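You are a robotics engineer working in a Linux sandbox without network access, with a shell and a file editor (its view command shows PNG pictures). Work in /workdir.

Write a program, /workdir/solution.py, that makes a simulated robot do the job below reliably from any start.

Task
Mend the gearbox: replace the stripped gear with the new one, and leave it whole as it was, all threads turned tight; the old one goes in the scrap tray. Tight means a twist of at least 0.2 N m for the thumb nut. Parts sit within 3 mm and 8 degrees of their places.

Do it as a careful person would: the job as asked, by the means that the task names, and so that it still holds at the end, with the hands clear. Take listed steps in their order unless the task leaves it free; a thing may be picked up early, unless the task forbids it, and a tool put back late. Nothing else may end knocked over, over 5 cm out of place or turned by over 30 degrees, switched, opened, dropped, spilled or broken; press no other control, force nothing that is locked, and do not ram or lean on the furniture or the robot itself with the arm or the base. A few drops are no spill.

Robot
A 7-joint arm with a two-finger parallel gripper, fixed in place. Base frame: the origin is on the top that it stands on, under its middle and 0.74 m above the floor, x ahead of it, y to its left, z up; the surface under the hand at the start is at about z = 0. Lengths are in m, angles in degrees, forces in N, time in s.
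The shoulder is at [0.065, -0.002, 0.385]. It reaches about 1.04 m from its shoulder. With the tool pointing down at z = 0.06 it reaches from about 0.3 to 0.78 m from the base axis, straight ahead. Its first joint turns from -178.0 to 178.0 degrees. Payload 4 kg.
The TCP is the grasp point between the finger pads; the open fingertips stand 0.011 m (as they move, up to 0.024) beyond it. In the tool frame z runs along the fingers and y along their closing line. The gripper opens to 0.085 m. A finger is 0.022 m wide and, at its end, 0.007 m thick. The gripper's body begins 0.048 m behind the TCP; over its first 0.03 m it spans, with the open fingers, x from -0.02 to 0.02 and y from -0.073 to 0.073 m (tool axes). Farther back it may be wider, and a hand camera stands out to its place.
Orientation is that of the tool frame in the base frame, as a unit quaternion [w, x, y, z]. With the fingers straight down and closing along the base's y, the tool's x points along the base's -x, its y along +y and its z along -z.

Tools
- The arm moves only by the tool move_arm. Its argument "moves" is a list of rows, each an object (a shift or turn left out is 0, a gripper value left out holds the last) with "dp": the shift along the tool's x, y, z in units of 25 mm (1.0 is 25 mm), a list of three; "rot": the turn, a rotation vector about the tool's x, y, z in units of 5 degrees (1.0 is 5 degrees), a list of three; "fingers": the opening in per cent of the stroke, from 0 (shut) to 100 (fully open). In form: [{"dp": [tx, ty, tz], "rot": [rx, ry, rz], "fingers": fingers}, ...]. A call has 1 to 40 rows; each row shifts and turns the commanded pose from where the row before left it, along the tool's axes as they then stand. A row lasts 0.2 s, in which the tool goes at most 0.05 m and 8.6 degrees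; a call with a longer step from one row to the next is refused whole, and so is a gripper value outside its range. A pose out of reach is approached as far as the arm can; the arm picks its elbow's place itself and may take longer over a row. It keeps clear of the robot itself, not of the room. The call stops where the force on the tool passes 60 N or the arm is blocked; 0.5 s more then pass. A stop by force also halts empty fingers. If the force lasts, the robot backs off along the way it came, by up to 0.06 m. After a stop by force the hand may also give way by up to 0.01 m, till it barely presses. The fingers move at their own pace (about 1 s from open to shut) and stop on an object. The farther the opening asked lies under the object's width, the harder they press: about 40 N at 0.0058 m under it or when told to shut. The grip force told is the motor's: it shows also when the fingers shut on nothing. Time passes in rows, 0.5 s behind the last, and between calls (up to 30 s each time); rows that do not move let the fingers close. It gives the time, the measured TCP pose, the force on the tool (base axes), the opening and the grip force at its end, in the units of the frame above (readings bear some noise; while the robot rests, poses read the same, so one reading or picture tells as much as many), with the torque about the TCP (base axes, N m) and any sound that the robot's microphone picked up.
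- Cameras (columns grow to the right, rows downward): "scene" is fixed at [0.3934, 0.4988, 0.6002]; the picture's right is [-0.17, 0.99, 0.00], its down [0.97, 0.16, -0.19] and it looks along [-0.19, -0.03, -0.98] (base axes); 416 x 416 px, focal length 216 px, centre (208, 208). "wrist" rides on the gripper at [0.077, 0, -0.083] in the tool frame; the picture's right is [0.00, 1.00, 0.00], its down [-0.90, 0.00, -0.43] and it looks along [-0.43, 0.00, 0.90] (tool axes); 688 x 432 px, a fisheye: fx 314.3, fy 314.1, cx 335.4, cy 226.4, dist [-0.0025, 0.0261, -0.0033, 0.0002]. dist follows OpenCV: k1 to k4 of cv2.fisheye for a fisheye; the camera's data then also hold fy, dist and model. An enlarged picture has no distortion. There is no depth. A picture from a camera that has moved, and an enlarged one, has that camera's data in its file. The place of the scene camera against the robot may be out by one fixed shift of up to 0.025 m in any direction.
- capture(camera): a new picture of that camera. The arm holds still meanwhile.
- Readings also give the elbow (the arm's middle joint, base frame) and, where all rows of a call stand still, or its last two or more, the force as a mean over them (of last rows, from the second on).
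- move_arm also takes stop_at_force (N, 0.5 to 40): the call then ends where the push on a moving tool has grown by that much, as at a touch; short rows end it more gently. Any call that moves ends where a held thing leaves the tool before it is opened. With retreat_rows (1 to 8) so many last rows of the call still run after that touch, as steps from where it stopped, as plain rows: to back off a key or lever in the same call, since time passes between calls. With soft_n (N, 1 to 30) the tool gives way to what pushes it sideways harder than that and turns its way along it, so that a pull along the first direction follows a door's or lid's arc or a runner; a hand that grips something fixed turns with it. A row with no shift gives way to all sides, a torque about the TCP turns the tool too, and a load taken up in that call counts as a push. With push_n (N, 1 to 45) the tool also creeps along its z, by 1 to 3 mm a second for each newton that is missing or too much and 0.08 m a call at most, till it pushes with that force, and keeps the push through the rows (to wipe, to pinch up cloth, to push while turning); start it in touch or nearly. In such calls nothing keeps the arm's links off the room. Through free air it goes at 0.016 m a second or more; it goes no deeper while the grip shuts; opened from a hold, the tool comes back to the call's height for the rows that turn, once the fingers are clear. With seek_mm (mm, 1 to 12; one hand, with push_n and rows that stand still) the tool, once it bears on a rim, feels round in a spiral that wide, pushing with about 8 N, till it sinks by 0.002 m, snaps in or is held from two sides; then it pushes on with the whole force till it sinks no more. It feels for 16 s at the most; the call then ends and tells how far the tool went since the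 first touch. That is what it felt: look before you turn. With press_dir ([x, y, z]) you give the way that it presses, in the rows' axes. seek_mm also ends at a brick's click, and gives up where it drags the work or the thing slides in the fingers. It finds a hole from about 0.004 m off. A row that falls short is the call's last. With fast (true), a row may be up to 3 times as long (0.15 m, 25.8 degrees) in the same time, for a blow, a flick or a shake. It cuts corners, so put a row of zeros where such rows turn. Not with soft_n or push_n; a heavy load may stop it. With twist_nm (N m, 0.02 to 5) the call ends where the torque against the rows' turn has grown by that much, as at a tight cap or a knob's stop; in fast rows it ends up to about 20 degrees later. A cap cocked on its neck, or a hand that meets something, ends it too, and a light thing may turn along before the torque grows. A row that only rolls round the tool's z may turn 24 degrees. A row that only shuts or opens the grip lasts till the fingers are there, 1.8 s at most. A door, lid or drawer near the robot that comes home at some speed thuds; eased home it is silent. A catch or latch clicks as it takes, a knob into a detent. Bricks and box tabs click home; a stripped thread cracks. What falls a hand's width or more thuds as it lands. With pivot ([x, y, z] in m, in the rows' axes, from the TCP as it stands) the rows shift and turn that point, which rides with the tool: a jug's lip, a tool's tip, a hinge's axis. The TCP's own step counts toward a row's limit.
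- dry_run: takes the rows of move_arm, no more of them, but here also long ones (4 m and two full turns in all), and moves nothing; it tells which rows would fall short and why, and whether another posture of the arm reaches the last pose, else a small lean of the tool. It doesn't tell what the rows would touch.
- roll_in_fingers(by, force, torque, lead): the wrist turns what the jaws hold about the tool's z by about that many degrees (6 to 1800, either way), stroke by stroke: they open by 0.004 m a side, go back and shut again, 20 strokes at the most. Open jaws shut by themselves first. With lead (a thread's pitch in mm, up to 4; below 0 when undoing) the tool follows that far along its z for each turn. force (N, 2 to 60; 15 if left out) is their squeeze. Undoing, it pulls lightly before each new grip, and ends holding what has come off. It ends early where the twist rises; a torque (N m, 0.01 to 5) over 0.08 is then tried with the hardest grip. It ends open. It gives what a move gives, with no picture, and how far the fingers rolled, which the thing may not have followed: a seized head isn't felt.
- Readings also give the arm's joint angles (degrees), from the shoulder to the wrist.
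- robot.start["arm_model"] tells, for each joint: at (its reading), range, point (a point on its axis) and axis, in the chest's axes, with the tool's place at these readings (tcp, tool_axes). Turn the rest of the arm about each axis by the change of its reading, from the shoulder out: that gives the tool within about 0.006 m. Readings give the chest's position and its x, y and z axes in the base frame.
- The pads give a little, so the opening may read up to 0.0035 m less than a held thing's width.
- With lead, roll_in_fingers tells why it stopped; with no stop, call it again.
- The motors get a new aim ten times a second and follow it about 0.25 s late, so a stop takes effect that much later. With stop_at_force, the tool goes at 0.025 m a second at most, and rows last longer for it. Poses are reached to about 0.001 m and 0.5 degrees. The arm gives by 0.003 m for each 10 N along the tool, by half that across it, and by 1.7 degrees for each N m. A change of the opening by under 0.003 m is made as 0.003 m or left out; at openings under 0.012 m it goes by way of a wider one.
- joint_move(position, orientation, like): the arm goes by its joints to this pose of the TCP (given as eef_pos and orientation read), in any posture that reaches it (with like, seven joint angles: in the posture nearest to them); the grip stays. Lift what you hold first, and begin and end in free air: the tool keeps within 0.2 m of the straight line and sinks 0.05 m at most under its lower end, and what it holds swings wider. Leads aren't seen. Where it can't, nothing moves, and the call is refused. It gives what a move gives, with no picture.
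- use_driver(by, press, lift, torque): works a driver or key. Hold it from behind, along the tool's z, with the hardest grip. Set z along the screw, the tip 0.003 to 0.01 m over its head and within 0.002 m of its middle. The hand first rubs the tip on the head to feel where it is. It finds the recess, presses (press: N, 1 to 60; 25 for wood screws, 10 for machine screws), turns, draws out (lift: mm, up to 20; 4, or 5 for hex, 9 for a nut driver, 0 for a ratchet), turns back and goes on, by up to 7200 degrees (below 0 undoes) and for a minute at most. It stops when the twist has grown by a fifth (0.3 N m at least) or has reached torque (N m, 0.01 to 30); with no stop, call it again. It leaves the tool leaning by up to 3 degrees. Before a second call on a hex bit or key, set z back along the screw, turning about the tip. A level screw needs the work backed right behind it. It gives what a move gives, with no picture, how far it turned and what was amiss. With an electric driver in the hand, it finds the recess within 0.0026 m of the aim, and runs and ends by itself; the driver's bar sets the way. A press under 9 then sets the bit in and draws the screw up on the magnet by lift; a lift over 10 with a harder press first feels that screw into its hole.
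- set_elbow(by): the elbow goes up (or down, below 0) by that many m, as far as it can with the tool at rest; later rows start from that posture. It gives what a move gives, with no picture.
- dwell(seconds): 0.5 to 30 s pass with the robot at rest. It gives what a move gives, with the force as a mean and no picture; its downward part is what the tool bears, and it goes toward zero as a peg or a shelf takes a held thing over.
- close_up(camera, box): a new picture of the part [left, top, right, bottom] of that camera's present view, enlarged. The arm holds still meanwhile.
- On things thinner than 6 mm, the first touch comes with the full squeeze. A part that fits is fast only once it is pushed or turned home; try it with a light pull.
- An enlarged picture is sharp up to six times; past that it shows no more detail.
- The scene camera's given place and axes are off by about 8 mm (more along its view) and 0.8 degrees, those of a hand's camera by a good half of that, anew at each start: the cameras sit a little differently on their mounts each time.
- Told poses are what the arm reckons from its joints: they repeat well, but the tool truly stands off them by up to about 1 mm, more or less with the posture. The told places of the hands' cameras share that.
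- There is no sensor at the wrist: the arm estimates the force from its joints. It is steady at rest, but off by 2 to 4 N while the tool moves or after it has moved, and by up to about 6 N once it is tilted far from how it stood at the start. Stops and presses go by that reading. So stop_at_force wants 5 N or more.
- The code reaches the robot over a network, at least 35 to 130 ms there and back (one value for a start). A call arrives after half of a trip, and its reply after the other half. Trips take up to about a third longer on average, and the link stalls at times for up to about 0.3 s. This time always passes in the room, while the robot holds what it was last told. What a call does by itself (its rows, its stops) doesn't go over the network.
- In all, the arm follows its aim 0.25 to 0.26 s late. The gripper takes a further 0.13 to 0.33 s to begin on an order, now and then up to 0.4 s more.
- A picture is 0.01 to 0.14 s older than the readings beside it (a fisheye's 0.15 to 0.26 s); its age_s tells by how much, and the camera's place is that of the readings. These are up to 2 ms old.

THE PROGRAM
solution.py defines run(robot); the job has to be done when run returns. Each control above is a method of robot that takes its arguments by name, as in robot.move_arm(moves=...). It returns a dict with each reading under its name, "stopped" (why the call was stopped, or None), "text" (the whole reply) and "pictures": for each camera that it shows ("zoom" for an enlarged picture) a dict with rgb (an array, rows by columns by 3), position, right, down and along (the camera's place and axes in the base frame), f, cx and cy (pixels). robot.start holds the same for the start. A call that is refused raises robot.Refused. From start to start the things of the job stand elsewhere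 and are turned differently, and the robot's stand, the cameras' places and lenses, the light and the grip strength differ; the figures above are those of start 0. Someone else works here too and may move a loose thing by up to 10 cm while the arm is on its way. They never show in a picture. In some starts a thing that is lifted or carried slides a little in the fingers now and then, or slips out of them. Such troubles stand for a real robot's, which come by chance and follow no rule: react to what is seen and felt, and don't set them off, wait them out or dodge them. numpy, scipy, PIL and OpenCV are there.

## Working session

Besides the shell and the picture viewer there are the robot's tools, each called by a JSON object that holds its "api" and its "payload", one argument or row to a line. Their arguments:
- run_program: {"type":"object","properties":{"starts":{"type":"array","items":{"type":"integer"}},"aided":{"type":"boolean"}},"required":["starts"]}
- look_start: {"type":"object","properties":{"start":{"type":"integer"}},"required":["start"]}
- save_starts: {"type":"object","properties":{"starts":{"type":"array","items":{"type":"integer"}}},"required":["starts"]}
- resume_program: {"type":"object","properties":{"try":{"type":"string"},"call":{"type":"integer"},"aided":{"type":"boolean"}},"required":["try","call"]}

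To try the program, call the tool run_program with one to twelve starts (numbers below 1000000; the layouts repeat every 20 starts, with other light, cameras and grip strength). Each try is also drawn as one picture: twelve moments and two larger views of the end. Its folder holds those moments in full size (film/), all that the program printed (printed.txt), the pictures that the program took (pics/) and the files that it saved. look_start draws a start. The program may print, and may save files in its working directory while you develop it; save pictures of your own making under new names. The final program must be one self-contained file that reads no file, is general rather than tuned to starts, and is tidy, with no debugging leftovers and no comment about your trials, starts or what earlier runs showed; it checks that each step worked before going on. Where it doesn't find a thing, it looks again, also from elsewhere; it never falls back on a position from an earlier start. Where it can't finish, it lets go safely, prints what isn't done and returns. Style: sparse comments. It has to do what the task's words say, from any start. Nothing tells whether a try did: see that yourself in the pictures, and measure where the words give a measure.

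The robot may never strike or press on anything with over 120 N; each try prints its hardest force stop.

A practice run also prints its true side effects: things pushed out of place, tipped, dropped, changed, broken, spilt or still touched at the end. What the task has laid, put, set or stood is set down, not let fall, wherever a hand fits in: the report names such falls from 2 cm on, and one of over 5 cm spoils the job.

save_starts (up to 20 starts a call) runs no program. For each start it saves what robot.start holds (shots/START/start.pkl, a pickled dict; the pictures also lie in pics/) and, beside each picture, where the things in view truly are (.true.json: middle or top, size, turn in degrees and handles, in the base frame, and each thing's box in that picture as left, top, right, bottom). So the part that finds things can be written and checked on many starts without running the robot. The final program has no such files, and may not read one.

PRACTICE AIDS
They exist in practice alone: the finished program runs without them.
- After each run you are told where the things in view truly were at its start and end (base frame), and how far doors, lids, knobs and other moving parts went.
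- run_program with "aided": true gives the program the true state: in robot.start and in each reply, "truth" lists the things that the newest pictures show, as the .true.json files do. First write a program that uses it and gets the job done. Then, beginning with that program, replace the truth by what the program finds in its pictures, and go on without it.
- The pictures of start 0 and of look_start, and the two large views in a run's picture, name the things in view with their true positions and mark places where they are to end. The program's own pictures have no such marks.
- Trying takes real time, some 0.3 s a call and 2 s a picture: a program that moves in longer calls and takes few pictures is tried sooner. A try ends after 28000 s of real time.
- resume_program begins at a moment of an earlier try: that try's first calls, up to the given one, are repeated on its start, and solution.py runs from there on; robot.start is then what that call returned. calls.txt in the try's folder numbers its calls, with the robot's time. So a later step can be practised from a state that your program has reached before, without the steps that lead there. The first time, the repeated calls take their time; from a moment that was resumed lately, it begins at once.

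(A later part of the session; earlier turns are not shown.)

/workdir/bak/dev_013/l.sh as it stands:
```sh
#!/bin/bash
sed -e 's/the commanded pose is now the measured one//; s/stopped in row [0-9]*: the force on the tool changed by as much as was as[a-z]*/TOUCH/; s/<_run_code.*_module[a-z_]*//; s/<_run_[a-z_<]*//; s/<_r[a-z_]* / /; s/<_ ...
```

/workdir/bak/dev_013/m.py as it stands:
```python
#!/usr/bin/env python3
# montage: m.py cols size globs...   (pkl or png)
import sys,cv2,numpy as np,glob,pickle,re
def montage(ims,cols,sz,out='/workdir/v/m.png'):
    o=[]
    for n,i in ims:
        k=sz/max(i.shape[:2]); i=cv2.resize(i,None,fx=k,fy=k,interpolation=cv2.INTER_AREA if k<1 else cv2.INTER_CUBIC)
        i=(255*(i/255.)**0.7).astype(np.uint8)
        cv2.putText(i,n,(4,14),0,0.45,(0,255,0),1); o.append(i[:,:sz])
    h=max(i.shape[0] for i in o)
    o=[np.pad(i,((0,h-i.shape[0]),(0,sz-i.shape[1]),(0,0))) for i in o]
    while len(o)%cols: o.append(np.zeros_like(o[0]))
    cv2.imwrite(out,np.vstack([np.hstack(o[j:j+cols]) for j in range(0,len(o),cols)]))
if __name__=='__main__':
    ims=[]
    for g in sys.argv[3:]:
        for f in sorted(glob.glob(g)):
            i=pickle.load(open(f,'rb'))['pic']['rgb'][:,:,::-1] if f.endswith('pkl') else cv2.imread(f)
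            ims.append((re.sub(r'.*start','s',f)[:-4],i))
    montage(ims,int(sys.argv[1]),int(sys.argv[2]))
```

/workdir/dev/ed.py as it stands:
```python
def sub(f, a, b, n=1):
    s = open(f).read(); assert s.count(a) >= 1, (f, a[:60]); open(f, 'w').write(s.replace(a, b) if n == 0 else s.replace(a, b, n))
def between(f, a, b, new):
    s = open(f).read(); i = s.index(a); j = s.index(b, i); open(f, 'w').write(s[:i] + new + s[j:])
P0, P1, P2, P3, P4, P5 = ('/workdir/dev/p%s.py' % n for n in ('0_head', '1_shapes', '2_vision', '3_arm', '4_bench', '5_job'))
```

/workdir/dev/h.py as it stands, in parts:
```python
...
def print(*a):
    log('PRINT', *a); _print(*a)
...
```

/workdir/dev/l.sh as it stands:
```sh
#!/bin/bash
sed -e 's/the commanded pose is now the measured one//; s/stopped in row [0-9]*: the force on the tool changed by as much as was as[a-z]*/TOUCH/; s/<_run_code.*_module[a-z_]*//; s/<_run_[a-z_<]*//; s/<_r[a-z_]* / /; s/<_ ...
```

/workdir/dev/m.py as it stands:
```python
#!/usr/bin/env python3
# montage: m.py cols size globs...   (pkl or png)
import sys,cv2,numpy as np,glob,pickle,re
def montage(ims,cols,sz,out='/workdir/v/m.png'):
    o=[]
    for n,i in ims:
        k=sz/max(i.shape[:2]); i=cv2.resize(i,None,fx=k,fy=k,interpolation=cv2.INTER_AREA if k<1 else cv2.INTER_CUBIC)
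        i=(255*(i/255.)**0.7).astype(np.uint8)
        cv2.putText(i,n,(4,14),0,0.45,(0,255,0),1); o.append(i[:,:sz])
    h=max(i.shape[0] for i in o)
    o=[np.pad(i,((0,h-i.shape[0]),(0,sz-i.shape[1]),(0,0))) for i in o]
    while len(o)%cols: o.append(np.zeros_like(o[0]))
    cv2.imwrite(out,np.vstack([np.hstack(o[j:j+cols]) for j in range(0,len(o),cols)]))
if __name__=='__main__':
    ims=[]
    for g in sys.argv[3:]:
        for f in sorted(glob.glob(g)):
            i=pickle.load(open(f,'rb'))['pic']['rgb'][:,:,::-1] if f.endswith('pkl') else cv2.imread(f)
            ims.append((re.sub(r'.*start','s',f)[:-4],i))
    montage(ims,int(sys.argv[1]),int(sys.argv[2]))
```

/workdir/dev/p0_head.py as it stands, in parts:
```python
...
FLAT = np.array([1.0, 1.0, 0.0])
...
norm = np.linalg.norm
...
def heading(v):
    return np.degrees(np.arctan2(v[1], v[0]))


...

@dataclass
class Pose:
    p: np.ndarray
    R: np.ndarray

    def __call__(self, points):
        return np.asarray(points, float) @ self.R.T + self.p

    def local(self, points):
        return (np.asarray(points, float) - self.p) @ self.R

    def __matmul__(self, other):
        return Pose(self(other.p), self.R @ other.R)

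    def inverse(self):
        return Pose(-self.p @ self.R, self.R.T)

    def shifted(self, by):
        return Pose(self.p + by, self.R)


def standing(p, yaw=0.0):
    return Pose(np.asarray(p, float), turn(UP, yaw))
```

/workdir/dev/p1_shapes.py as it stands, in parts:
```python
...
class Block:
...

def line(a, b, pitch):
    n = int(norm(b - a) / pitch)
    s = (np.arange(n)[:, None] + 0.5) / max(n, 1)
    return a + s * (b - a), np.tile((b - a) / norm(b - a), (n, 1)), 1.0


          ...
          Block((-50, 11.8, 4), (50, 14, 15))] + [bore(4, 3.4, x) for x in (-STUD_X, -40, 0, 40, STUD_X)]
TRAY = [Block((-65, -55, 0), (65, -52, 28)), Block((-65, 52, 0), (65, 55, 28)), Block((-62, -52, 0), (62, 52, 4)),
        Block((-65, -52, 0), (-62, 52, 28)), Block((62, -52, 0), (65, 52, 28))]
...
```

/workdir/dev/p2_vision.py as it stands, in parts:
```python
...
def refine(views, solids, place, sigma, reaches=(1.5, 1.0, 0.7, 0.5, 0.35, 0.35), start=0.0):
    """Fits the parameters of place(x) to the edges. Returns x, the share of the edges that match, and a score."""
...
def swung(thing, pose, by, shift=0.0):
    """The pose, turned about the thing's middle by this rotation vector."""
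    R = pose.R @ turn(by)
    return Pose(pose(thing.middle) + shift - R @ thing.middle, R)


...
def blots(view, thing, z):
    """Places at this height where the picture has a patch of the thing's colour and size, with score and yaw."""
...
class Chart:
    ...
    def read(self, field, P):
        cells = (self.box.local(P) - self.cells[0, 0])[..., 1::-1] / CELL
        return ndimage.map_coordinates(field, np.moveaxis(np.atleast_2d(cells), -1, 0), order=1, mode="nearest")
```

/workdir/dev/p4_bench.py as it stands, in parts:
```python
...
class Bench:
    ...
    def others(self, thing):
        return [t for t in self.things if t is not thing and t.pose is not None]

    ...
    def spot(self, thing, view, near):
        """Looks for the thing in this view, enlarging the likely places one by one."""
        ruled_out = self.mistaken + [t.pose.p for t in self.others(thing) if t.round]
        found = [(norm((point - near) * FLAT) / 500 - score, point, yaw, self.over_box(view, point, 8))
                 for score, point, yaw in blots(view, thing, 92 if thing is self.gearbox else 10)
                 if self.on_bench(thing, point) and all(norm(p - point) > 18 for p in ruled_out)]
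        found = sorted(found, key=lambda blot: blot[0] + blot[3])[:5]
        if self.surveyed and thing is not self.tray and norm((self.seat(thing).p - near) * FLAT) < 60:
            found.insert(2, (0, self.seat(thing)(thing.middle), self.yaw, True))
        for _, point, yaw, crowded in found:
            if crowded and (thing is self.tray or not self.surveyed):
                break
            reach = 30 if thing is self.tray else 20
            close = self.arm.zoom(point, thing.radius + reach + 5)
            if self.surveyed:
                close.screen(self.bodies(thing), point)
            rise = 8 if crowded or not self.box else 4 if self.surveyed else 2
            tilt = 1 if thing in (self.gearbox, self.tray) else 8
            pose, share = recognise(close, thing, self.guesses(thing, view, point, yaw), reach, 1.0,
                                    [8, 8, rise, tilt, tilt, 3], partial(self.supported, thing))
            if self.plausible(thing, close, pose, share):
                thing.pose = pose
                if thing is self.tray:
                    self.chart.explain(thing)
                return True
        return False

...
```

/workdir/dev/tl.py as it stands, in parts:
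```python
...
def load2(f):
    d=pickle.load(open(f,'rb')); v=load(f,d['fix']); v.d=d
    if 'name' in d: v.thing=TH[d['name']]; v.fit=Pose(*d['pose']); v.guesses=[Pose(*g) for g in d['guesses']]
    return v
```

{"api": "run_program", "payload": {
  "starts": [100,101,102,103,104,105,106,107,108,109],
  "aided": true
}}

```text
start 100: the program ran to its end; ended at 838 s after 351 calls; force stops 0; side effects: none; picture: runs/021_start100/film.png
truly, at the start (base frame, m): new gear middle [0.114, 0.255, 0.025], turned 3.0 degrees; black gear middle [0.301, 0.335, 0.064], turned -135.0 degrees; blue gear middle [0.273, 0.307, 0.061], turned -132.0 degrees; encoder disc middle [0.273, 0.307, 0.077], turned -135.0 degrees; bearing bridge middle [0.301, 0.335, 0.093], turned -135.0 degrees; thumb nut middle [0.362, 0.396, 0.097], turned -135.0 degrees; thumb nut middle [0.24, 0.274, 0.097], turned -135.0 degrees; stripped gear middle [0.33, 0.363, 0.059], turned -135.0 degrees; scrap top [0.528, 0.491, 0.004], turned -135.0 degrees; leaflet middle [0.552, 0.123, 0.133], turned -137.0 degrees; scrap tray middle [0.528, 0.491, 0.014], turned -135.0 degrees
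truly, at the end (base frame, m): new gear middle [0.329, 0.363, 0.059], turned 3.0 degrees; black gear middle [0.301, 0.335, 0.064], turned -135.0 degrees; blue gear middle [0.273, 0.307, 0.061], turned -132.0 degrees; encoder disc middle [0.273, 0.307, 0.077], turned -136.0 degrees; bearing bridge middle [0.302, 0.335, 0.092], turned -135.0 degrees; thumb nut middle [0.362, 0.396, 0.097], turned -145.0 degrees; thumb nut middle [0.24, 0.274, 0.097], turned -146.0 degrees; stripped gear middle [0.526, 0.491, 0.029], turned -135.0 degrees; scrap top [0.528, 0.491, 0.004], turned -135.0 degrees; leaflet middle [0.552, 0.123, 0.133], turned -137.0 degrees
The gearbox is mended.

start 101: the program ran to its end; ended at 814 s after 355 calls; force stops 0; side effects: none; picture: runs/021_start101/film.png
truly, at the start (base frame, m): new gear middle [0.352, -0.15, 0.025], turned 95.0 degrees; black gear middle [0.45, -0.076, 0.064], turned -180.0 degrees; blue gear middle [0.41, -0.076, 0.061], turned -177.0 degrees; encoder disc middle [0.41, -0.076, 0.077], turned 180.0 degrees; bearing bridge middle [0.45, -0.076, 0.093], turned 180.0 degrees; thumb nut middle [0.536, -0.076, 0.097], turned 180.0 degrees; thumb nut middle [0.364, -0.076, 0.097], turned 180.0 degrees; stripped gear middle [0.49, -0.076, 0.059], turned 180.0 degrees; scrap top [0.72, -0.126, 0.004], turned 180.0 degrees
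truly, at the end (base frame, m): new gear middle [0.49, -0.076, 0.059], turned 35.0 degrees; black gear middle [0.45, -0.076, 0.064], turned 180.0 degrees; blue gear middle [0.41, -0.076, 0.061], turned -173.0 degrees; encoder disc middle [0.41, -0.076, 0.077], turned -169.0 degrees; bearing bridge middle [0.45, -0.076, 0.092], turned -180.0 degrees; thumb nut middle [0.536, -0.076, 0.097], turned 172.0 degrees; thumb nut middle [0.364, -0.076, 0.097], turned 175.0 degrees; stripped gear middle [0.721, -0.126, 0.029], turned -180.0 degrees; scrap top [0.72, -0.126, 0.004], turned -180.0 degrees; leaflet middle [0.553, -0.307, 0.133], turned -180.0 degrees; scrap tray middle [0.72, -0.126, 0.014], turned -180.0 degrees
encoder disc: it slipped out of the fingers
The gearbox is mended.

start 102: the program ran to its end; ended at 826 s after 353 calls; force stops 0; side effects: none; picture: runs/021_start102/film.png
truly, at the start (base frame, m): new gear middle [0.404, 0.149, 0.025], turned 106.0 degrees; black gear middle [0.372, 0.264, 0.064], turned -135.0 degrees; blue gear middle [0.344, 0.236, 0.061], turned -132.0 degrees; encoder disc middle [0.344, 0.236, 0.077], turned -135.0 degrees; bearing bridge middle [0.372, 0.264, 0.093], turned -135.0 degrees; thumb nut middle [0.433, 0.325, 0.097], turned -135.0 degrees; thumb nut middle [0.311, 0.204, 0.097], turned -135.0 degrees; stripped gear middle [0.4, 0.293, 0.059], turned -135.0 degrees; scrap top [0.598, 0.42, 0.004], turned -135.0 degrees; leaflet middle [0.537, 0.046, 0.133], turned -136.0 degrees; scrap tray middle [0.598, 0.42, 0.014], turned -135.0 degrees
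truly, at the end (base frame, m): new gear middle [0.4, 0.292, 0.059], turned 106.0 degrees; black gear middle [0.372, 0.264, 0.064], turned -135.0 degrees; blue gear middle [0.344, 0.236, 0.061], turned -131.0 degrees; encoder disc middle [0.344, 0.236, 0.077], turned -135.0 degrees; bearing bridge middle [0.373, 0.264, 0.092], turned -135.0 degrees; thumb nut middle [0.433, 0.325, 0.097], turned -148.0 degrees; thumb nut middle [0.311, 0.204, 0.097], turned -140.0 degrees; stripped gear middle [0.598, 0.42, 0.029], turned -135.0 degrees; scrap top [0.598, 0.42, 0.004], turned -135.0 degrees; leaflet middle [0.537, 0.046, 0.133], turned -136.0 degrees; scrap tray middle [0.598, 0.42, 0.014], turned -135.0 degrees
The gearbox is mended.

start 103: the program ran to its end; ended at 966 s after 414 calls; force stops 0; side effects: none; picture: runs/021_start103/film.png
truly, at the start (base frame, m): new gear middle [0.292, -0.745, 0.025], turned -80.0 degrees; black gear middle [0.126, -0.5, 0.064], turned -90.0 degrees; blue gear middle [0.126, -0.54, 0.061], turned -87.0 degrees; encoder disc middle [0.126, -0.54, 0.077], turned -90.0 degrees; bearing bridge middle [0.126, -0.5, 0.093], turned -90.0 degrees; thumb nut middle [0.126, -0.414, 0.097], turned -90.0 degrees; thumb nut middle [0.126, -0.586, 0.097], turned -90.0 degrees; stripped gear middle [0.126, -0.46, 0.059], turned -90.0 degrees; scrap top [0.176, -0.23, 0.004], turned -90.0 degrees
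truly, at the end (base frame, m): new gear middle [0.126, -0.46, 0.059], turned -22.0 degrees; black gear middle [0.126, -0.5, 0.064], turned -90.0 degrees; blue gear middle [0.126, -0.54, 0.061], turned -87.0 degrees; encoder disc middle [0.126, -0.54, 0.077], turned -89.0 degrees; bearing bridge middle [0.126, -0.5, 0.092], turned -90.0 degrees; thumb nut middle [0.126, -0.414, 0.097], turned -165.0 degrees; thumb nut middle [0.126, -0.586, 0.097], turned -106.0 degrees; stripped gear middle [0.175, -0.231, 0.029], turned -90.0 degrees; scrap top [0.176, -0.23, 0.004], turned -90.0 degrees; leaflet middle [0.403, -0.416, 0.133], turned -82.0 degrees
The gearbox is mended.

start 104: the program ran to its end; ended at 876 s after 383 calls; force stops 0; side effects: none; picture: runs/021_start104/film.png
truly, at the start (base frame, m): new gear middle [0.218, -0.799, 0.025], turned -171.0 degrees; black gear middle [0.126, -0.5, 0.064], turned -90.0 degrees; blue gear middle [0.126, -0.54, 0.061], turned -87.0 degrees; encoder disc middle [0.126, -0.54, 0.077], turned -90.0 degrees; bearing bridge middle [0.126, -0.5, 0.093], turned -90.0 degrees; thumb nut middle [0.126, -0.414, 0.097], turned -90.0 degrees; thumb nut middle [0.126, -0.586, 0.097], turned -90.0 degrees; stripped gear middle [0.126, -0.46, 0.059], turned -90.0 degrees; scrap top [0.176, -0.23, 0.004], turned -90.0 degrees
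truly, at the end (base frame, m): new gear middle [0.126, -0.46, 0.059], turned -92.0 degrees; black gear middle [0.126, -0.5, 0.064], turned -90.0 degrees; blue gear middle [0.126, -0.54, 0.061], turned -86.0 degrees; encoder disc middle [0.126, -0.54, 0.077], turned -90.0 degrees; bearing bridge middle [0.126, -0.5, 0.092], turned -90.0 degrees; thumb nut middle [0.126, -0.414, 0.097], turned -97.0 degrees; thumb nut middle [0.126, -0.586, 0.097], turned -98.0 degrees; stripped gear middle [0.175, -0.229, 0.029], turned -90.0 degrees; scrap top [0.176, -0.23, 0.004], turned -90.0 degrees; leaflet middle [0.398, -0.415, 0.133], turned -104.0 degrees
The gearbox is mended.

start 105: the program ran to its end; ended at 908 s after 372 calls; force stops 0; side effects: none; picture: runs/021_start105/film.png
truly, at the start (base frame, m): new gear middle [0.124, -0.681, 0.025], turned 153.0 degrees; black gear middle [0.126, -0.5, 0.064], turned -90.0 degrees; blue gear middle [0.126, -0.54, 0.061], turned -87.0 degrees; encoder disc middle [0.126, -0.54, 0.077], turned -90.0 degrees; bearing bridge middle [0.126, -0.5, 0.093], turned -90.0 degrees; thumb nut middle [0.126, -0.414, 0.097], turned -90.0 degrees; thumb nut middle [0.126, -0.586, 0.097], turned -90.0 degrees; stripped gear middle [0.126, -0.46, 0.059], turned -90.0 degrees; scrap top [0.176, -0.23, 0.004], turned -90.0 degrees; leaflet middle [0.394, -0.552, 0.133], turned -78.0 degrees; scrap tray middle [0.176, -0.23, 0.014], turned -90.0 degrees
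truly, at the end (base frame, m): new gear middle [0.126, -0.46, 0.059], turned 154.0 degrees; black gear middle [0.126, -0.5, 0.064], turned -94.0 degrees; blue gear middle [0.126, -0.54, 0.061], turned -87.0 degrees; encoder disc middle [0.126, -0.54, 0.077], turned -86.0 degrees; bearing bridge middle [0.126, -0.5, 0.092], turned -90.0 degrees; thumb nut middle [0.126, -0.414, 0.097], turned 47.0 degrees; thumb nut middle [0.126, -0.586, 0.097], turned 142.0 degrees; stripped gear middle [0.176, -0.23, 0.029], turned -90.0 degrees; scrap top [0.176, -0.23, 0.004], turned -90.0 degrees; leaflet middle [0.394, -0.552, 0.133], turned -78.0 degrees
The gearbox is mended.

start 106: the program ran to its end; ended at 811 s after 355 calls; force stops 0; side effects: none; picture: runs/021_start106/film.png
truly, at the start (base frame, m): new gear middle [0.448, -0.165, 0.025], turned 138.0 degrees; black gear middle [0.45, -0.076, 0.064], turned -180.0 degrees; blue gear middle [0.41, -0.076, 0.061], turned -177.0 degrees; encoder disc middle [0.41, -0.076, 0.077], turned 180.0 degrees; bearing bridge middle [0.45, -0.076, 0.093], turned 180.0 degrees; thumb nut middle [0.536, -0.076, 0.097], turned 180.0 degrees; thumb nut middle [0.364, -0.076, 0.097], turned 180.0 degrees; stripped gear middle [0.49, -0.076, 0.059], turned 180.0 degrees; scrap top [0.72, -0.126, 0.004], turned 180.0 degrees; leaflet middle [0.369, -0.388, 0.133], turned 175.0 degrees; notebook middle [0.02, -0.401, 0.007], turned -94.0 degrees
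truly, at the end (base frame, m): new gear middle [0.49, -0.076, 0.059], turned 138.0 degrees; black gear middle [0.45, -0.076, 0.064], turned -180.0 degrees; blue gear middle [0.41, -0.076, 0.061], turned -176.0 degrees; encoder disc middle [0.41, -0.076, 0.077], turned 180.0 degrees; bearing bridge middle [0.45, -0.076, 0.092], turned -180.0 degrees; thumb nut middle [0.536, -0.076, 0.097], turned 175.0 degrees; thumb nut middle [0.364, -0.076, 0.097], turned 176.0 degrees; stripped gear middle [0.72, -0.126, 0.029], turned 180.0 degrees; scrap top [0.72, -0.126, 0.004], turned -180.0 degrees; leaflet middle [0.369, -0.388, 0.133], turned 175.0 degrees; scrap tray middle [0.72, -0.126, 0.014], turned -180.0 degrees
The gearbox is mended.

start 107: the program ran to its end; ended at 839 s after 357 calls; force stops 0; side effects: none; picture: runs/021_start107/film.png
truly, at the start (base frame, m): new gear middle [0.048, -0.632, 0.025], turned 72.0 degrees; black gear middle [0.126, -0.5, 0.064], turned -90.0 degrees; blue gear middle [0.126, -0.54, 0.061], turned -87.0 degrees; encoder disc middle [0.126, -0.54, 0.077], turned -90.0 degrees; bearing bridge middle [0.126, -0.5, 0.093], turned -90.0 degrees; thumb nut middle [0.126, -0.414, 0.097], turned -90.0 degrees; thumb nut middle [0.126, -0.586, 0.097], turned -90.0 degrees; stripped gear middle [0.126, -0.46, 0.059], turned -90.0 degrees; scrap top [0.223, -0.494, 0.004], turned -94.0 degrees
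truly, at the end (base frame, m): new gear middle [0.126, -0.46, 0.059], turned 72.0 degrees; black gear middle [0.126, -0.5, 0.064], turned -90.0 degrees; blue gear middle [0.126, -0.54, 0.061], turned -87.0 degrees; encoder disc middle [0.126, -0.54, 0.077], turned -89.0 degrees; bearing bridge middle [0.126, -0.5, 0.092], turned -90.0 degrees; thumb nut middle [0.126, -0.414, 0.097], turned -97.0 degrees; thumb nut middle [0.126, -0.586, 0.097], turned -96.0 degrees; stripped gear middle [0.223, -0.493, 0.029], turned -90.0 degrees; scrap top [0.223, -0.494, 0.004], turned -94.0 degrees; scrap tray middle [0.223, -0.494, 0.014], turned -94.0 degrees
Stopped: the scrap tray is not to be seen.
Not done: checking the scrap tray.

start 108: the program ran to its end; ended at 879 s after 383 calls; force stops 0; side effects: none; picture: runs/021_start108/film.png
truly, at the start (base frame, m): new gear middle [0.108, -0.793, 0.025], turned 61.0 degrees; black gear middle [0.126, -0.5, 0.064], turned -90.0 degrees; blue gear middle [0.126, -0.54, 0.061], turned -87.0 degrees; encoder disc middle [0.126, -0.54, 0.077], turned -90.0 degrees; bearing bridge middle [0.126, -0.5, 0.093], turned -90.0 degrees; thumb nut middle [0.126, -0.414, 0.097], turned -90.0 degrees; thumb nut middle [0.126, -0.586, 0.097], turned -90.0 degrees; stripped gear middle [0.126, -0.46, 0.059], turned -90.0 degrees; scrap top [0.176, -0.23, 0.004], turned -90.0 degrees; leaflet middle [0.397, -0.46, 0.133], turned -81.0 degrees; scrap tray middle [0.176, -0.23, 0.014], turned -90.0 degrees
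truly, at the end (base frame, m): new gear middle [0.126, -0.46, 0.059], turned -48.0 degrees; black gear middle [0.126, -0.5, 0.064], turned -90.0 degrees; blue gear middle [0.126, -0.54, 0.061], turned -87.0 degrees; encoder disc middle [0.126, -0.54, 0.077], turned -90.0 degrees; bearing bridge middle [0.126, -0.5, 0.092], turned -90.0 degrees; thumb nut middle [0.126, -0.414, 0.097], turned -102.0 degrees; thumb nut middle [0.126, -0.586, 0.097], turned -167.0 degrees; stripped gear middle [0.175, -0.23, 0.029], turned -90.0 degrees; scrap top [0.176, -0.23, 0.004], turned -90.0 degrees; leaflet middle [0.397, -0.46, 0.133], turned -81.0 degrees
The gearbox is mended.

start 109: the program ran to its end; ended at 846 s after 366 calls; force stops 0; side effects: none; picture: runs/021_start109/film.png
truly, at the start (base frame, m): new gear middle [0.072, -0.716, 0.025], turned 70.0 degrees; black gear middle [0.126, -0.5, 0.064], turned -90.0 degrees; blue gear middle [0.126, -0.54, 0.061], turned -87.0 degrees; encoder disc middle [0.126, -0.54, 0.077], turned -90.0 degrees; bearing bridge middle [0.126, -0.5, 0.093], turned -90.0 degrees; thumb nut middle [0.126, -0.414, 0.097], turned -90.0 degrees; thumb nut middle [0.126, -0.586, 0.097], turned -90.0 degrees; stripped gear middle [0.126, -0.46, 0.059], turned -90.0 degrees; scrap top [0.176, -0.23, 0.004], turned -90.0 degrees
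truly, at the end (base frame, m): new gear middle [0.126, -0.46, 0.059], turned 69.0 degrees; black gear middle [0.126, -0.5, 0.064], turned -90.0 degrees; blue gear middle [0.126, -0.54, 0.061], turned -87.0 degrees; encoder disc middle [0.126, -0.54, 0.077], turned -91.0 degrees; bearing bridge middle [0.126, -0.5, 0.092], turned -90.0 degrees; thumb nut middle [0.126, -0.414, 0.097], turned -99.0 degrees; thumb nut middle [0.126, -0.586, 0.097], turned -97.0 degrees; stripped gear middle [0.174, -0.231, 0.029], turned -90.0 degrees; scrap top [0.176, -0.23, 0.004], turned -90.0 degrees; leaflet middle [0.421, -0.398, 0.133], turned -95.0 degrees
The gearbox is mended.
```

```bash
cd /workdir && grep -h -E "SEE.*scrap tray" runs/021_*/log.txt | dev/l.sh | sed -e 's/dguess \[[^]]*\] //' | awk '{print $3,$7}' | sort | awk '{a[$1]=a[$1]" "$2} END{for(k in a) print k, a[k]}'; grep -E "SEE.*scrap tray" runs/021_start107/log.txt | dev/l.sh | cut -c1-170; cat dev/t6.py dev/t19.py
```

```text
spot  0.06 0.07 0.09 0.30 0.31 0.31 0.32 0.33 0.34 0.34 0.36 0.37 0.37 0.37 0.37 0.38 0.38 0.39 0.39 0.39 0.42 0.45
confirm  0.43 0.47 0.48 0.51 0.52 0.54 0.54 0.54 0.55 0.55
 SEE 6 spot scrap tray share 0.31 off2 [223.6 -494.5 -1.3] tilt 3 dguess [-8.3 -1.2 -1.3] ERR [1. -1. -1.4] tilt None yaw -94.0 0.9s
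 SEE 16 confirm scrap tray share 0.43 off1 [223.6 -494.3 -2.8] tilt 3 dguess [-0.1 0.2 -1.5] ERR [1.1 -0.7 -2.8] tilt None yaw -94.0 1.5s
 SEE 44 spot scrap tray share 0.09 off1 [226.7 -499.1 0.5] tilt 1 dguess [10.7 42. 0.5] ERR [3.8 -4.9 0.5] tilt None yaw -94.0 0.8s
 SEE 45 spot scrap tray share 0.07 off2 [234.3 -490.8 -1.1] tilt 0 dguess [-14.1 -36.8 -1.1] ERR [11.2 3.2 -1.1] tilt None yaw -94.0 0.9s
 SEE 46 spot scrap tray share 0.06 off4 [262.6 -512. 0.7] tilt 0 dguess [6.7 36.5 0.7] ERR [39.6 -18.1 0.7] tilt None yaw -94.0 0.8s
exec(open('/workdir/dev/tl.py').read())
ims=[]
for g in sys.argv[3:]:
  raw=g.endswith('!'); g=g.rstrip('!')
  for f in sorted(glob.glob('runs/'+g+'*pkl')):
    v=load2(f); 
    if 'name' in v.d:
        n,i=draw(v,v.thing.solids,v.fit,60) if not raw else (v.name,v.rgb[:,:,::-1].copy()); ims.append((n+' %.2f'%v.d['share'],i))
    else: ims.append((v.name,v.rgb[:,:,::-1].copy()))
montage(ims,int(sys.argv[1]),int(sys.argv[2]))
# refit saved spot/confirm pictures with the present stances: t19.py run/prefix ...
exec(open('/workdir/dev/tl.py').read())
ims=[]
for g in sys.argv[1:]:
  for f in sorted(glob.glob('runs/'+g+'*pkl')):
    v=load2(f); th=v.thing; m=v.guesses[0](th.middle); t0=time.time()
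    G=[th.resting(m*FLAT,R) for R in th.stances(heading(v.guesses[0].R[:,0]),True)]
    pose,share=recognise(v,th,G,20,1.0,[8,8,4,8,8,3])
    T=truth(v,{'bridge':'bearing bridge'}.get(th.name,th.name),m)
    print(v.name,len(G),'%.2f'%share,'was %.2f'%v.d['share'],'tilt %.0f'%tilt_of(pose.R),T and (T.get('tilt'),pose(th.middle)-1000*np.array(T['centre'])),'%.1fs'%(time.time()-t0))
    n,i=draw(v,th.solids,pose,60); ims.append((n+' %.2f'%share,i))
montage(ims,5,280)
```

```bash
cd /workdir && ls runs/021_start107/*.pkl | tail -12; python3 dev/t6.py 3 420 021_start107/006 021_start107/016 021_start107/044 021_start107/045 021_start107/046 021_start101/*spot_scraptra; cat dev/tl.py
```

```text
runs/021_start107/035_confirm_thumbnut.pkl
runs/021_start107/036_inspect_thumbnut.pkl
runs/021_start107/037_confirm_thumbnut.pkl
runs/021_start107/038_wide.pkl
runs/021_start107/039_wide.pkl
runs/021_start107/040_wide.pkl
runs/021_start107/041_wide.pkl
runs/021_start107/042_wide.pkl
runs/021_start107/043_wide.pkl
runs/021_start107/044_spot_scraptra.pkl
runs/021_start107/045_spot_scraptra.pkl
runs/021_start107/046_spot_scraptra.pkl
import sys,glob,pickle,re,time
sys.path.insert(0,'/workdir/dev')
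for f in ('p0_head','p1_shapes','p2_vision','p3_arm','p4_bench','p5_job'): exec(open(f'/workdir/dev/{f}.py').read())
from m import montage
np.set_printoptions(precision=2,suppress=True,linewidth=170)
def load(f,fix=np.zeros(6)):
    d=pickle.load(open(f,'rb')); v=View(d['pic'],fix,Pose(d['p'],d['R']),d['gap']); v.truth=d.get('truth'); v.gap=d['gap']; v.name=re.sub(r'.*start','s',f)[:-4]; return v
def truth(v,name,near=None):
    T=[t for t in v.truth if t['name']==name]
    if not T: return None
    return min(T,key=lambda t:norm(np.array(t['centre'])*1000-(v.tool.p if near is None else near)))
def draw(v,solids,pose,crop=0,im=None):
    im=v.rgb[:,:,::-1].copy() if im is None else im
    P,T,s=outline(v,solids,pose,1.5); uv=v.pixel(pose(P))
    k=1
    if crop and len(uv):
        lo=np.maximum(uv.min(0)-crop,0).astype(int); hi=(uv.max(0)+crop).astype(int); im=im[lo[1]:hi[1],lo[0]:hi[0]]; uv=uv-lo
        k=688/max(im.shape[:2]); im=cv2.resize(im,None,fx=k,fy=k,interpolation=cv2.INTER_CUBIC); uv=(uv+.5)*k-.5
    for u in uv: cv2.circle(im,tuple(np.round(u*8).astype(int)),12,(255,0,255),-1,cv2.LINE_AA,3)
    return v.name,im
class _A: pass
BENCH=Bench(_A()); TH={t.name:t for t in BENCH.things+[BENCH.gearbox]}
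def load2(f):
    d=pickle.load(open(f,'rb')); v=load(f,d['fix']); v.d=d
    if 'name' in d: v.thing=TH[d['name']]; v.fit=Pose(*d['pose']); v.guesses=[Pose(*g) for g in d['guesses']]
    return v
```

View /workdir/v/m.png

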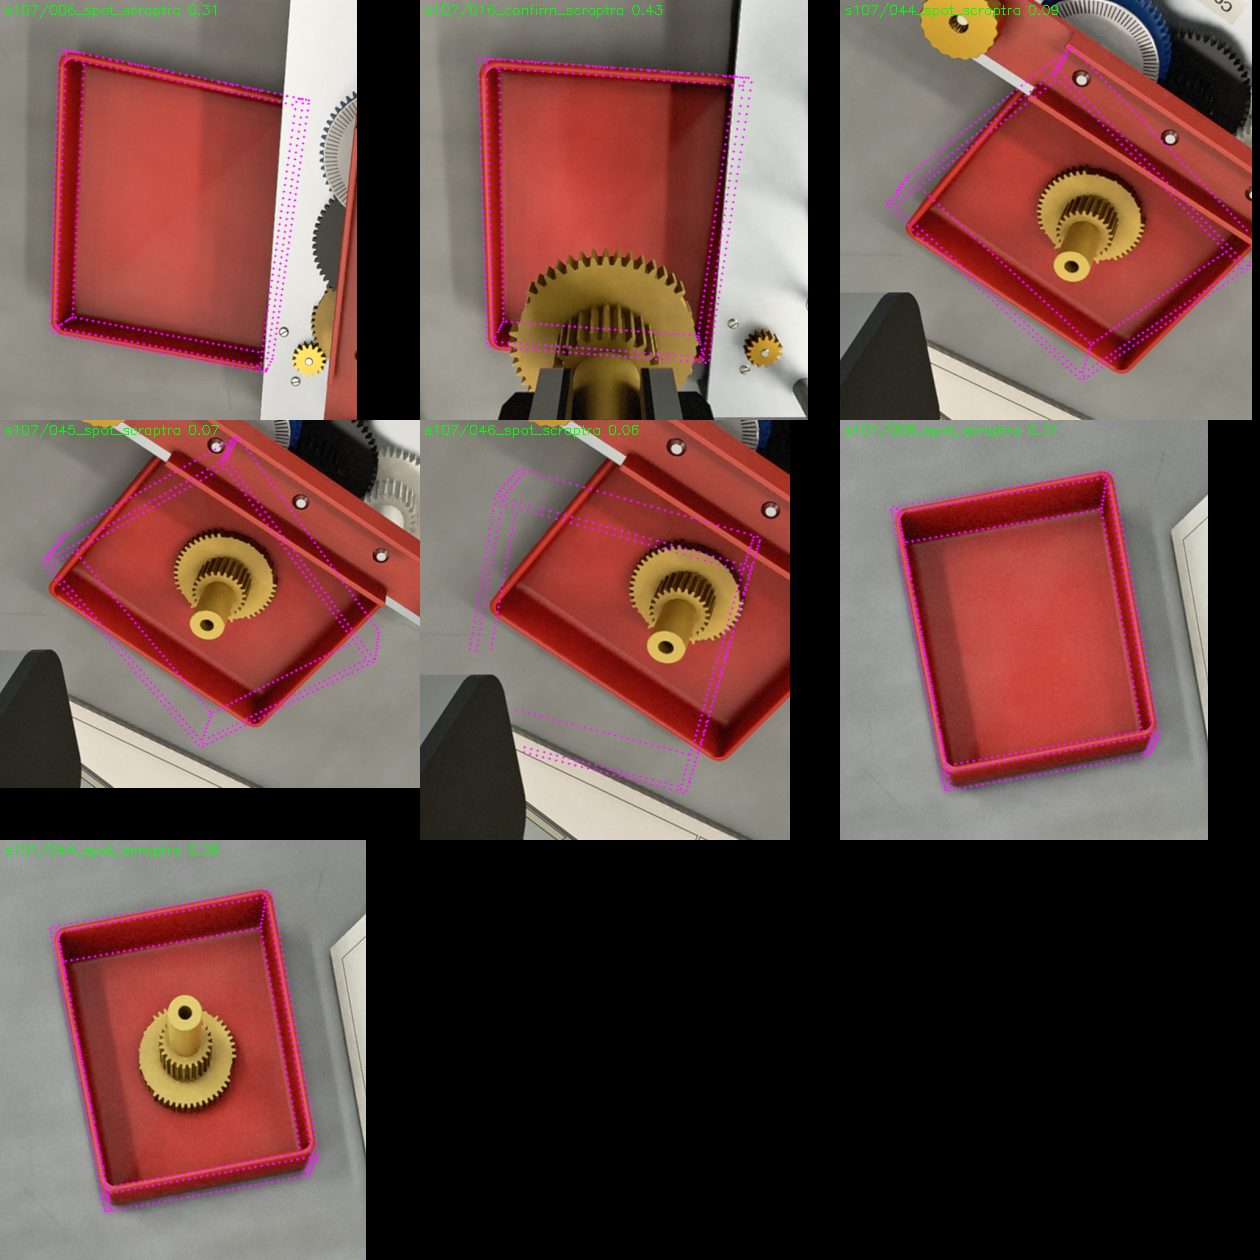

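```bash
cd /workdir && cat > dev/t27.py <<'E'
exec(open('/workdir/dev/tl.py').read())
for f in sorted(glob.glob('runs/021_start107/0[34]*wide.pkl')):
    v=load2(f); box=Pose(*v.d['box'])
    print(v.name,[(round(float(s),2),box.local(p).round().tolist(),y) for s,p,y in blots(v,TH['scrap tray'],10)])
E
python3 dev/t27.py; python3 dev/t6.py 2 688 021_start101/006! 021_start102/*spot_scraptra! 021_start101/006
```

```text
s107/038_wide [(0.29, [12.0, -31.0, 10.0], 90), (0.33, [7.0, 29.0, 10.0], 95), (0.73, [-8.0, 106.0, 10.0], 85), (0.31, [-43.0, 31.0, 10.0], 85), (0.28, [-48.0, -31.0, 10.0], 90)]
s107/039_wide [(0.28, [19.0, -21.0, 10.0], 90), (0.33, [14.0, 32.0, 10.0], 95), (0.72, [-8.0, 104.0, 10.0], 85), (0.33, [-31.0, 32.0, 10.0], 85), (0.27, [-36.0, -31.0, 10.0], 90)]
s107/040_wide [(0.29, [24.0, 19.0, 10.0], 10), (0.31, [22.0, -33.0, 10.0], 80), (0.72, [-6.0, 102.0, 10.0], 85), (0.3, [-28.0, -36.0, 10.0], 105), (0.28, [-36.0, 19.0, 10.0], 170)]
s107/041_wide [(0.29, [17.0, -13.0, 10.0], 90), (0.35, [9.0, 37.0, 10.0], 105), (0.71, [-8.0, 109.0, 10.0], 85), (0.37, [-31.0, 39.0, 10.0], 75), (0.28, [-41.0, -13.0, 10.0], 90)]
s107/042_wide [(0.38, [21.0, -44.0, 10.0], 65), (0.69, [-7.0, 98.0, 10.0], 85), (0.36, [-19.0, -47.0, 10.0], 120)]
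s107/043_wide [(0.25, [48.0, 131.0, 10.0], 25), (0.3, [40.0, 91.0, 10.0], 160), (0.39, [13.0, 41.0, 10.0], 105), (0.43, [-7.0, 113.0, 10.0], 85), (0.4, [-35.0, 51.0, 10.0], 70), (0.26, [-47.0, 124.0, 10.0], 155), (0.37, [-62.0, 69.0, 10.0], 15)]
```

View /workdir/v/m.png

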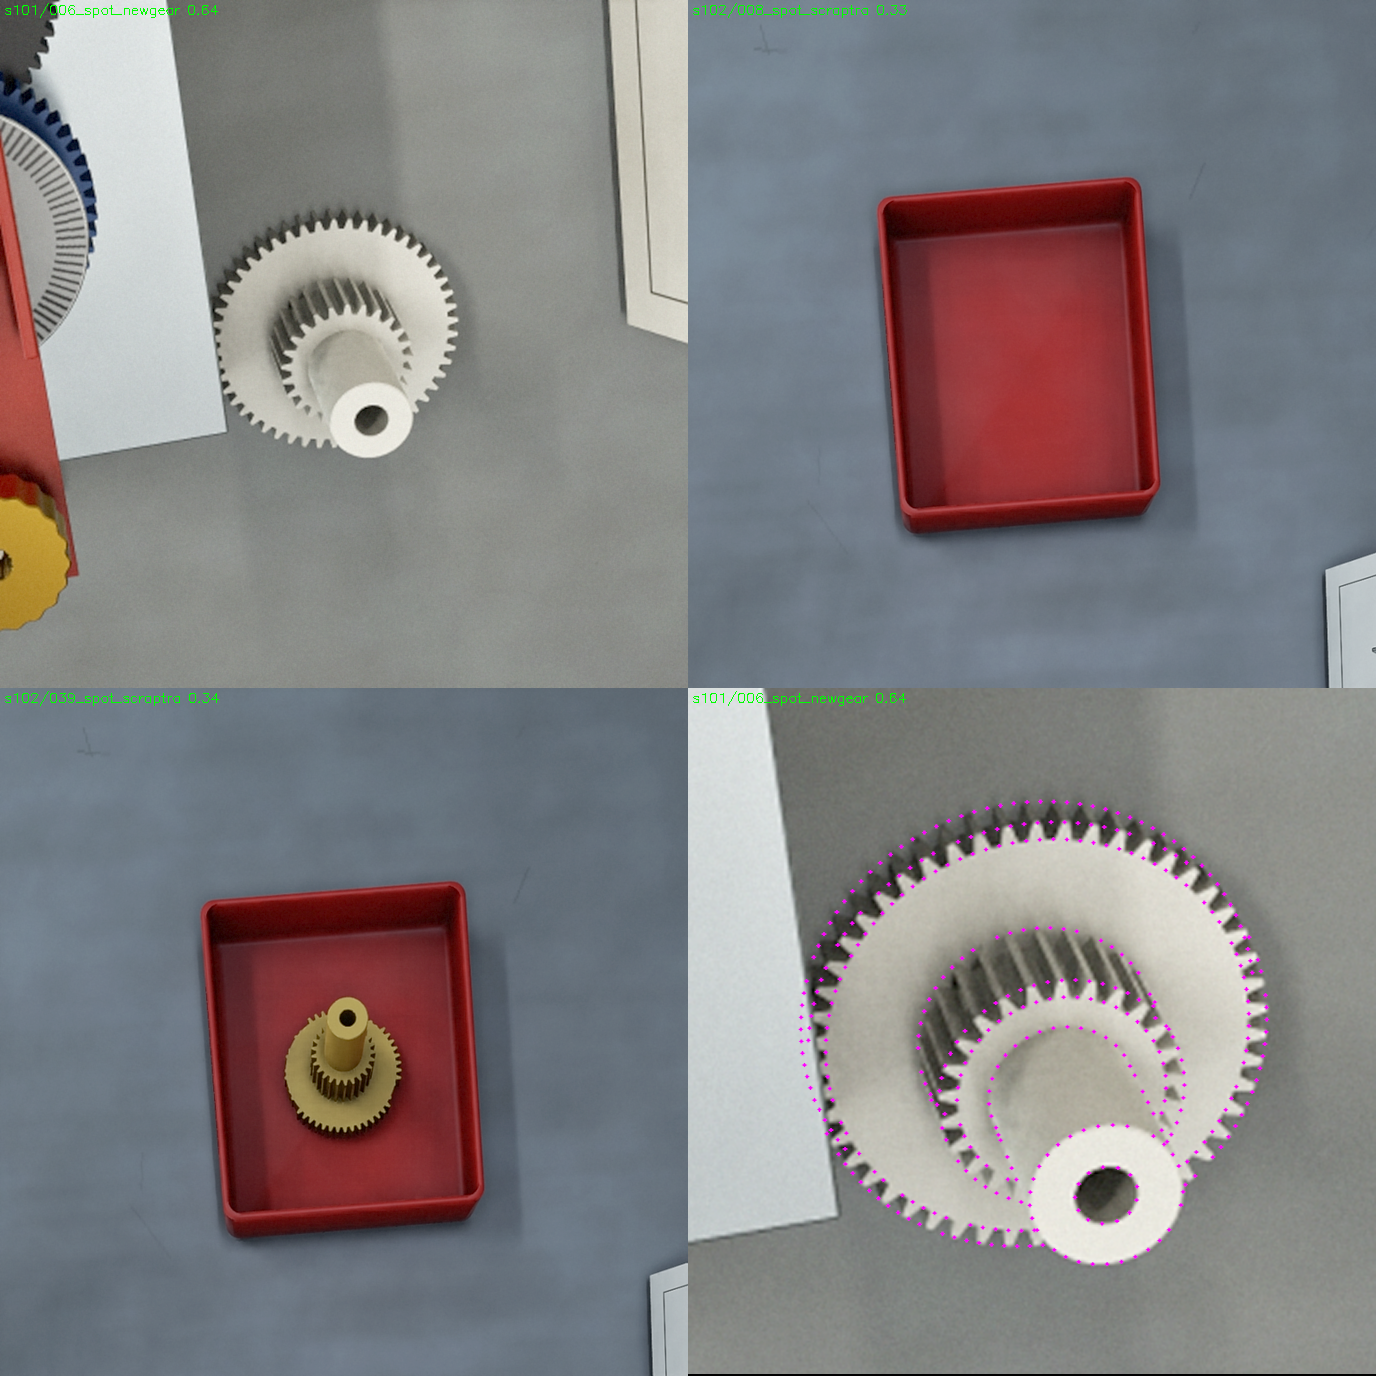

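```bash
cd /workdir && cat > /tmp/e.py <<'E'
exec(open('/workdir/dev/ed.py').read())
sub(P1,'''def line(a, b, pitch):''','''@dataclass
class Pan:
    """An open box with rounded corners; half is half its length and width."""
    half: tuple
    height: float
    wall: float
    corner: float
    hollow: bool = False

    def inside(self, P, margin=0.0):
        out = norm(np.maximum(np.abs(P[..., :2]) - self.half + self.corner, 0), axis=-1) - self.corner
        z = P[..., 2]
        return (out < margin) & (z > -margin) & (z < self.height + margin) & (np.minimum(-out, z) < self.wall + margin)

    def edges(self, eye, pitch):
        for (inset, z), yaw in product(LOOPS, range(0, 360, 90)):
            x, y = self.half[::-1] if yaw % 180 else self.half
            yield line(*standing([0, 0, z], yaw)([[x - inset, s * (y - self.corner), 0] for s in (-1, 1)]), 2 * pitch)

    def skin(self):
        return Block((-self.half[0], -self.half[1], 0), (*self.half, self.height)).skin()


LOOPS = [(0, 0), (0, 28), (3, 28), (3, 3)]


def line(a, b, pitch):''')
between(P1,'TRAY = [Block','PLATE = ','TRAY = [Pan((65, 55), 28, 3, 7)]\n')
sub(P4,"for t in self.others(thing) if t.round]\n        found","for t in self.others(thing) if t.round and thing is not self.tray]\n        found")
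E
python3 /tmp/e.py; cat > dev/t28.py <<'E'
exec(open('/workdir/dev/tl.py').read())
import itertools
fs=[f for f in sorted(glob.glob('runs/021_*/*scraptra.pkl'))]
V=[v for v in map(load2,fs) if v.d['share']>0.25]
th=TH['scrap tray']
def ev(show=False):
    S=[];Z=[]
    for v in V:
        x,share,_=refine([v],th.solids,lambda x: swung(th,v.fit,x[3:],x[:3]),[8,8,4,1,1,3],(2.2,1.6,1.2,.9,.7,.5,.4,.4))
        S.append(share);Z.append(swung(th,v.fit,x[3:],x[:3]).p[2])
    return np.round([min(S),np.mean(S),np.mean(Z),np.std(Z)],3)
print(len(V),ev())
# profile of edge strength across each loop, at the true pose
for name,(i0,z0) in dict(top=(0,27),floor=(3,4),foot=(0,0)).items():
    pass
for h,w in ((28,3),(27,3),(26.5,3),(26,3),(27,2.5),(27,3.5)):
    for fl in (3,4):
      for foot in (0,1.5):
        th.solids[0].height=h; th.solids[0].wall=w
        LOOPS[:]=[(0,foot),(0,h),(w,h),(w,fl)]
        print(h,w,fl,foot,ev())
E
python3 dev/t28.py
```

```text
29 [0.34 0.42 1.95 1.86]
28 3 3 0 [0.34 0.42 1.95 1.86]
28 3 3 1.5 [0.34 0.41 1.85 1.92]
28 3 4 0 [0.33 0.42 2.06 1.89]
28 3 4 1.5 [0.32 0.41 2.   1.89]
27 3 3 0 [0.33 0.41 2.99 1.85]
27 3 3 1.5 [0.34 0.43 2.77 1.98]
27 3 4 0 [0.26 0.38 3.26 1.6 ]
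27 3 4 1.5 [0.29 0.4  2.96 1.81]
26.5 3 3 0 [0.29 0.4  3.51 1.76]
26.5 3 3 1.5 [0.31 0.43 3.47 1.8 ]
26.5 3 4 0 [0.26 0.37 3.85 1.6 ]
26.5 3 4 1.5 [0.27 0.4  3.45 1.59]
26 3 3 0 [0.23 0.38 4.08 1.69]
26 3 3 1.5 [0.26 0.4  4.31 1.57]
26 3 4 0 [0.25 0.36 4.19 1.82]
26 3 4 1.5 [0.27 0.38 4.19 1.84]
27 2.5 3 0 [0.3  0.48 1.64 1.46]
27 2.5 3 1.5 [0.3  0.51 1.52 1.42]
27 2.5 4 0 [0.31 0.45 1.74 1.31]
27 2.5 4 1.5 [0.28 0.49 1.48 1.31]
27 3.5 3 0 [0.2  0.39 1.6  1.32]
27 3.5 3 1.5 [0.2  0.43 2.18 1.98]
27 3.5 4 0 [0.26 0.38 4.23 2.71]
27 3.5 4 1.5 [0.25 0.4  3.38 2.62]
```

```bash
cd /workdir && cat > dev/t28.py <<'E'
exec(open('/workdir/dev/tl.py').read())
fs=[f for f in sorted(glob.glob('runs/021_*/*scraptra.pkl'))]
V=[v for v in map(load2,fs) if v.d['share']>0.25][::2]
th=TH['scrap tray']
def ev(q):
    hx,hy,h,w,fi,fz,oi,oz=q
    s=th.solids[0]; s.half=(hx,hy); s.height=h; s.wall=w
    LOOPS[:]=[(oi,oz),(0,h),(w,h),(fi,fz)]
    S=[];Z=[]
    for v in V:
        f=standing(v.fit.p*FLAT,heading(v.fit.R[:,0]))
        x,share,_=refine([v],th.solids,lambda x: swung(th,f,x[3:],x[:3]),[8,8,.5,.3,.3,3],(2.2,1.6,1.2,.9,.7,.5,.4,.4))
        S.append(share);Z.append(swung(th,f,x[3:],x[:3]).p[2])
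    return np.mean(S),min(S),np.mean(Z),np.std(Z)
q=np.array([65,55,27,2.5,2.5,3,0,1.5]); best=ev(q); print(q,np.round(best,3))
for step in (1,.5,.25):
  for i in range(8):
    for sg in (1,-1):
        while True:
            r=q.copy(); r[i]+=sg*step*(1 if i in(2,5,7) else .5)
            if r[4]<r[3] or r[6]>0: break
            e=ev(r)
            if e[0]>best[0]+.002: q,best=r,e
            else: break
  print(q,np.round(best,3),flush=True)
E
time python3 dev/t28.py
```

```text
[65.  55.  27.   2.5  2.5  3.   0.   1.5] [0.46 0.33 0.28 0.81]
[65.  55.  30.   2.5  3.   4.   0.   1.5] [ 0.51  0.38 -0.75  0.69]
[65.25 54.75 29.5   2.5   3.25  4.    0.    1.5 ] [0.53 0.34 0.38 0.5 ]
[65.12 54.88 29.5   2.5   3.25  4.    0.    1.5 ] [ 0.54  0.37 -0.07  0.55]
real	1m41.221s
user	1m40.859s
sys	0m0.403s
```

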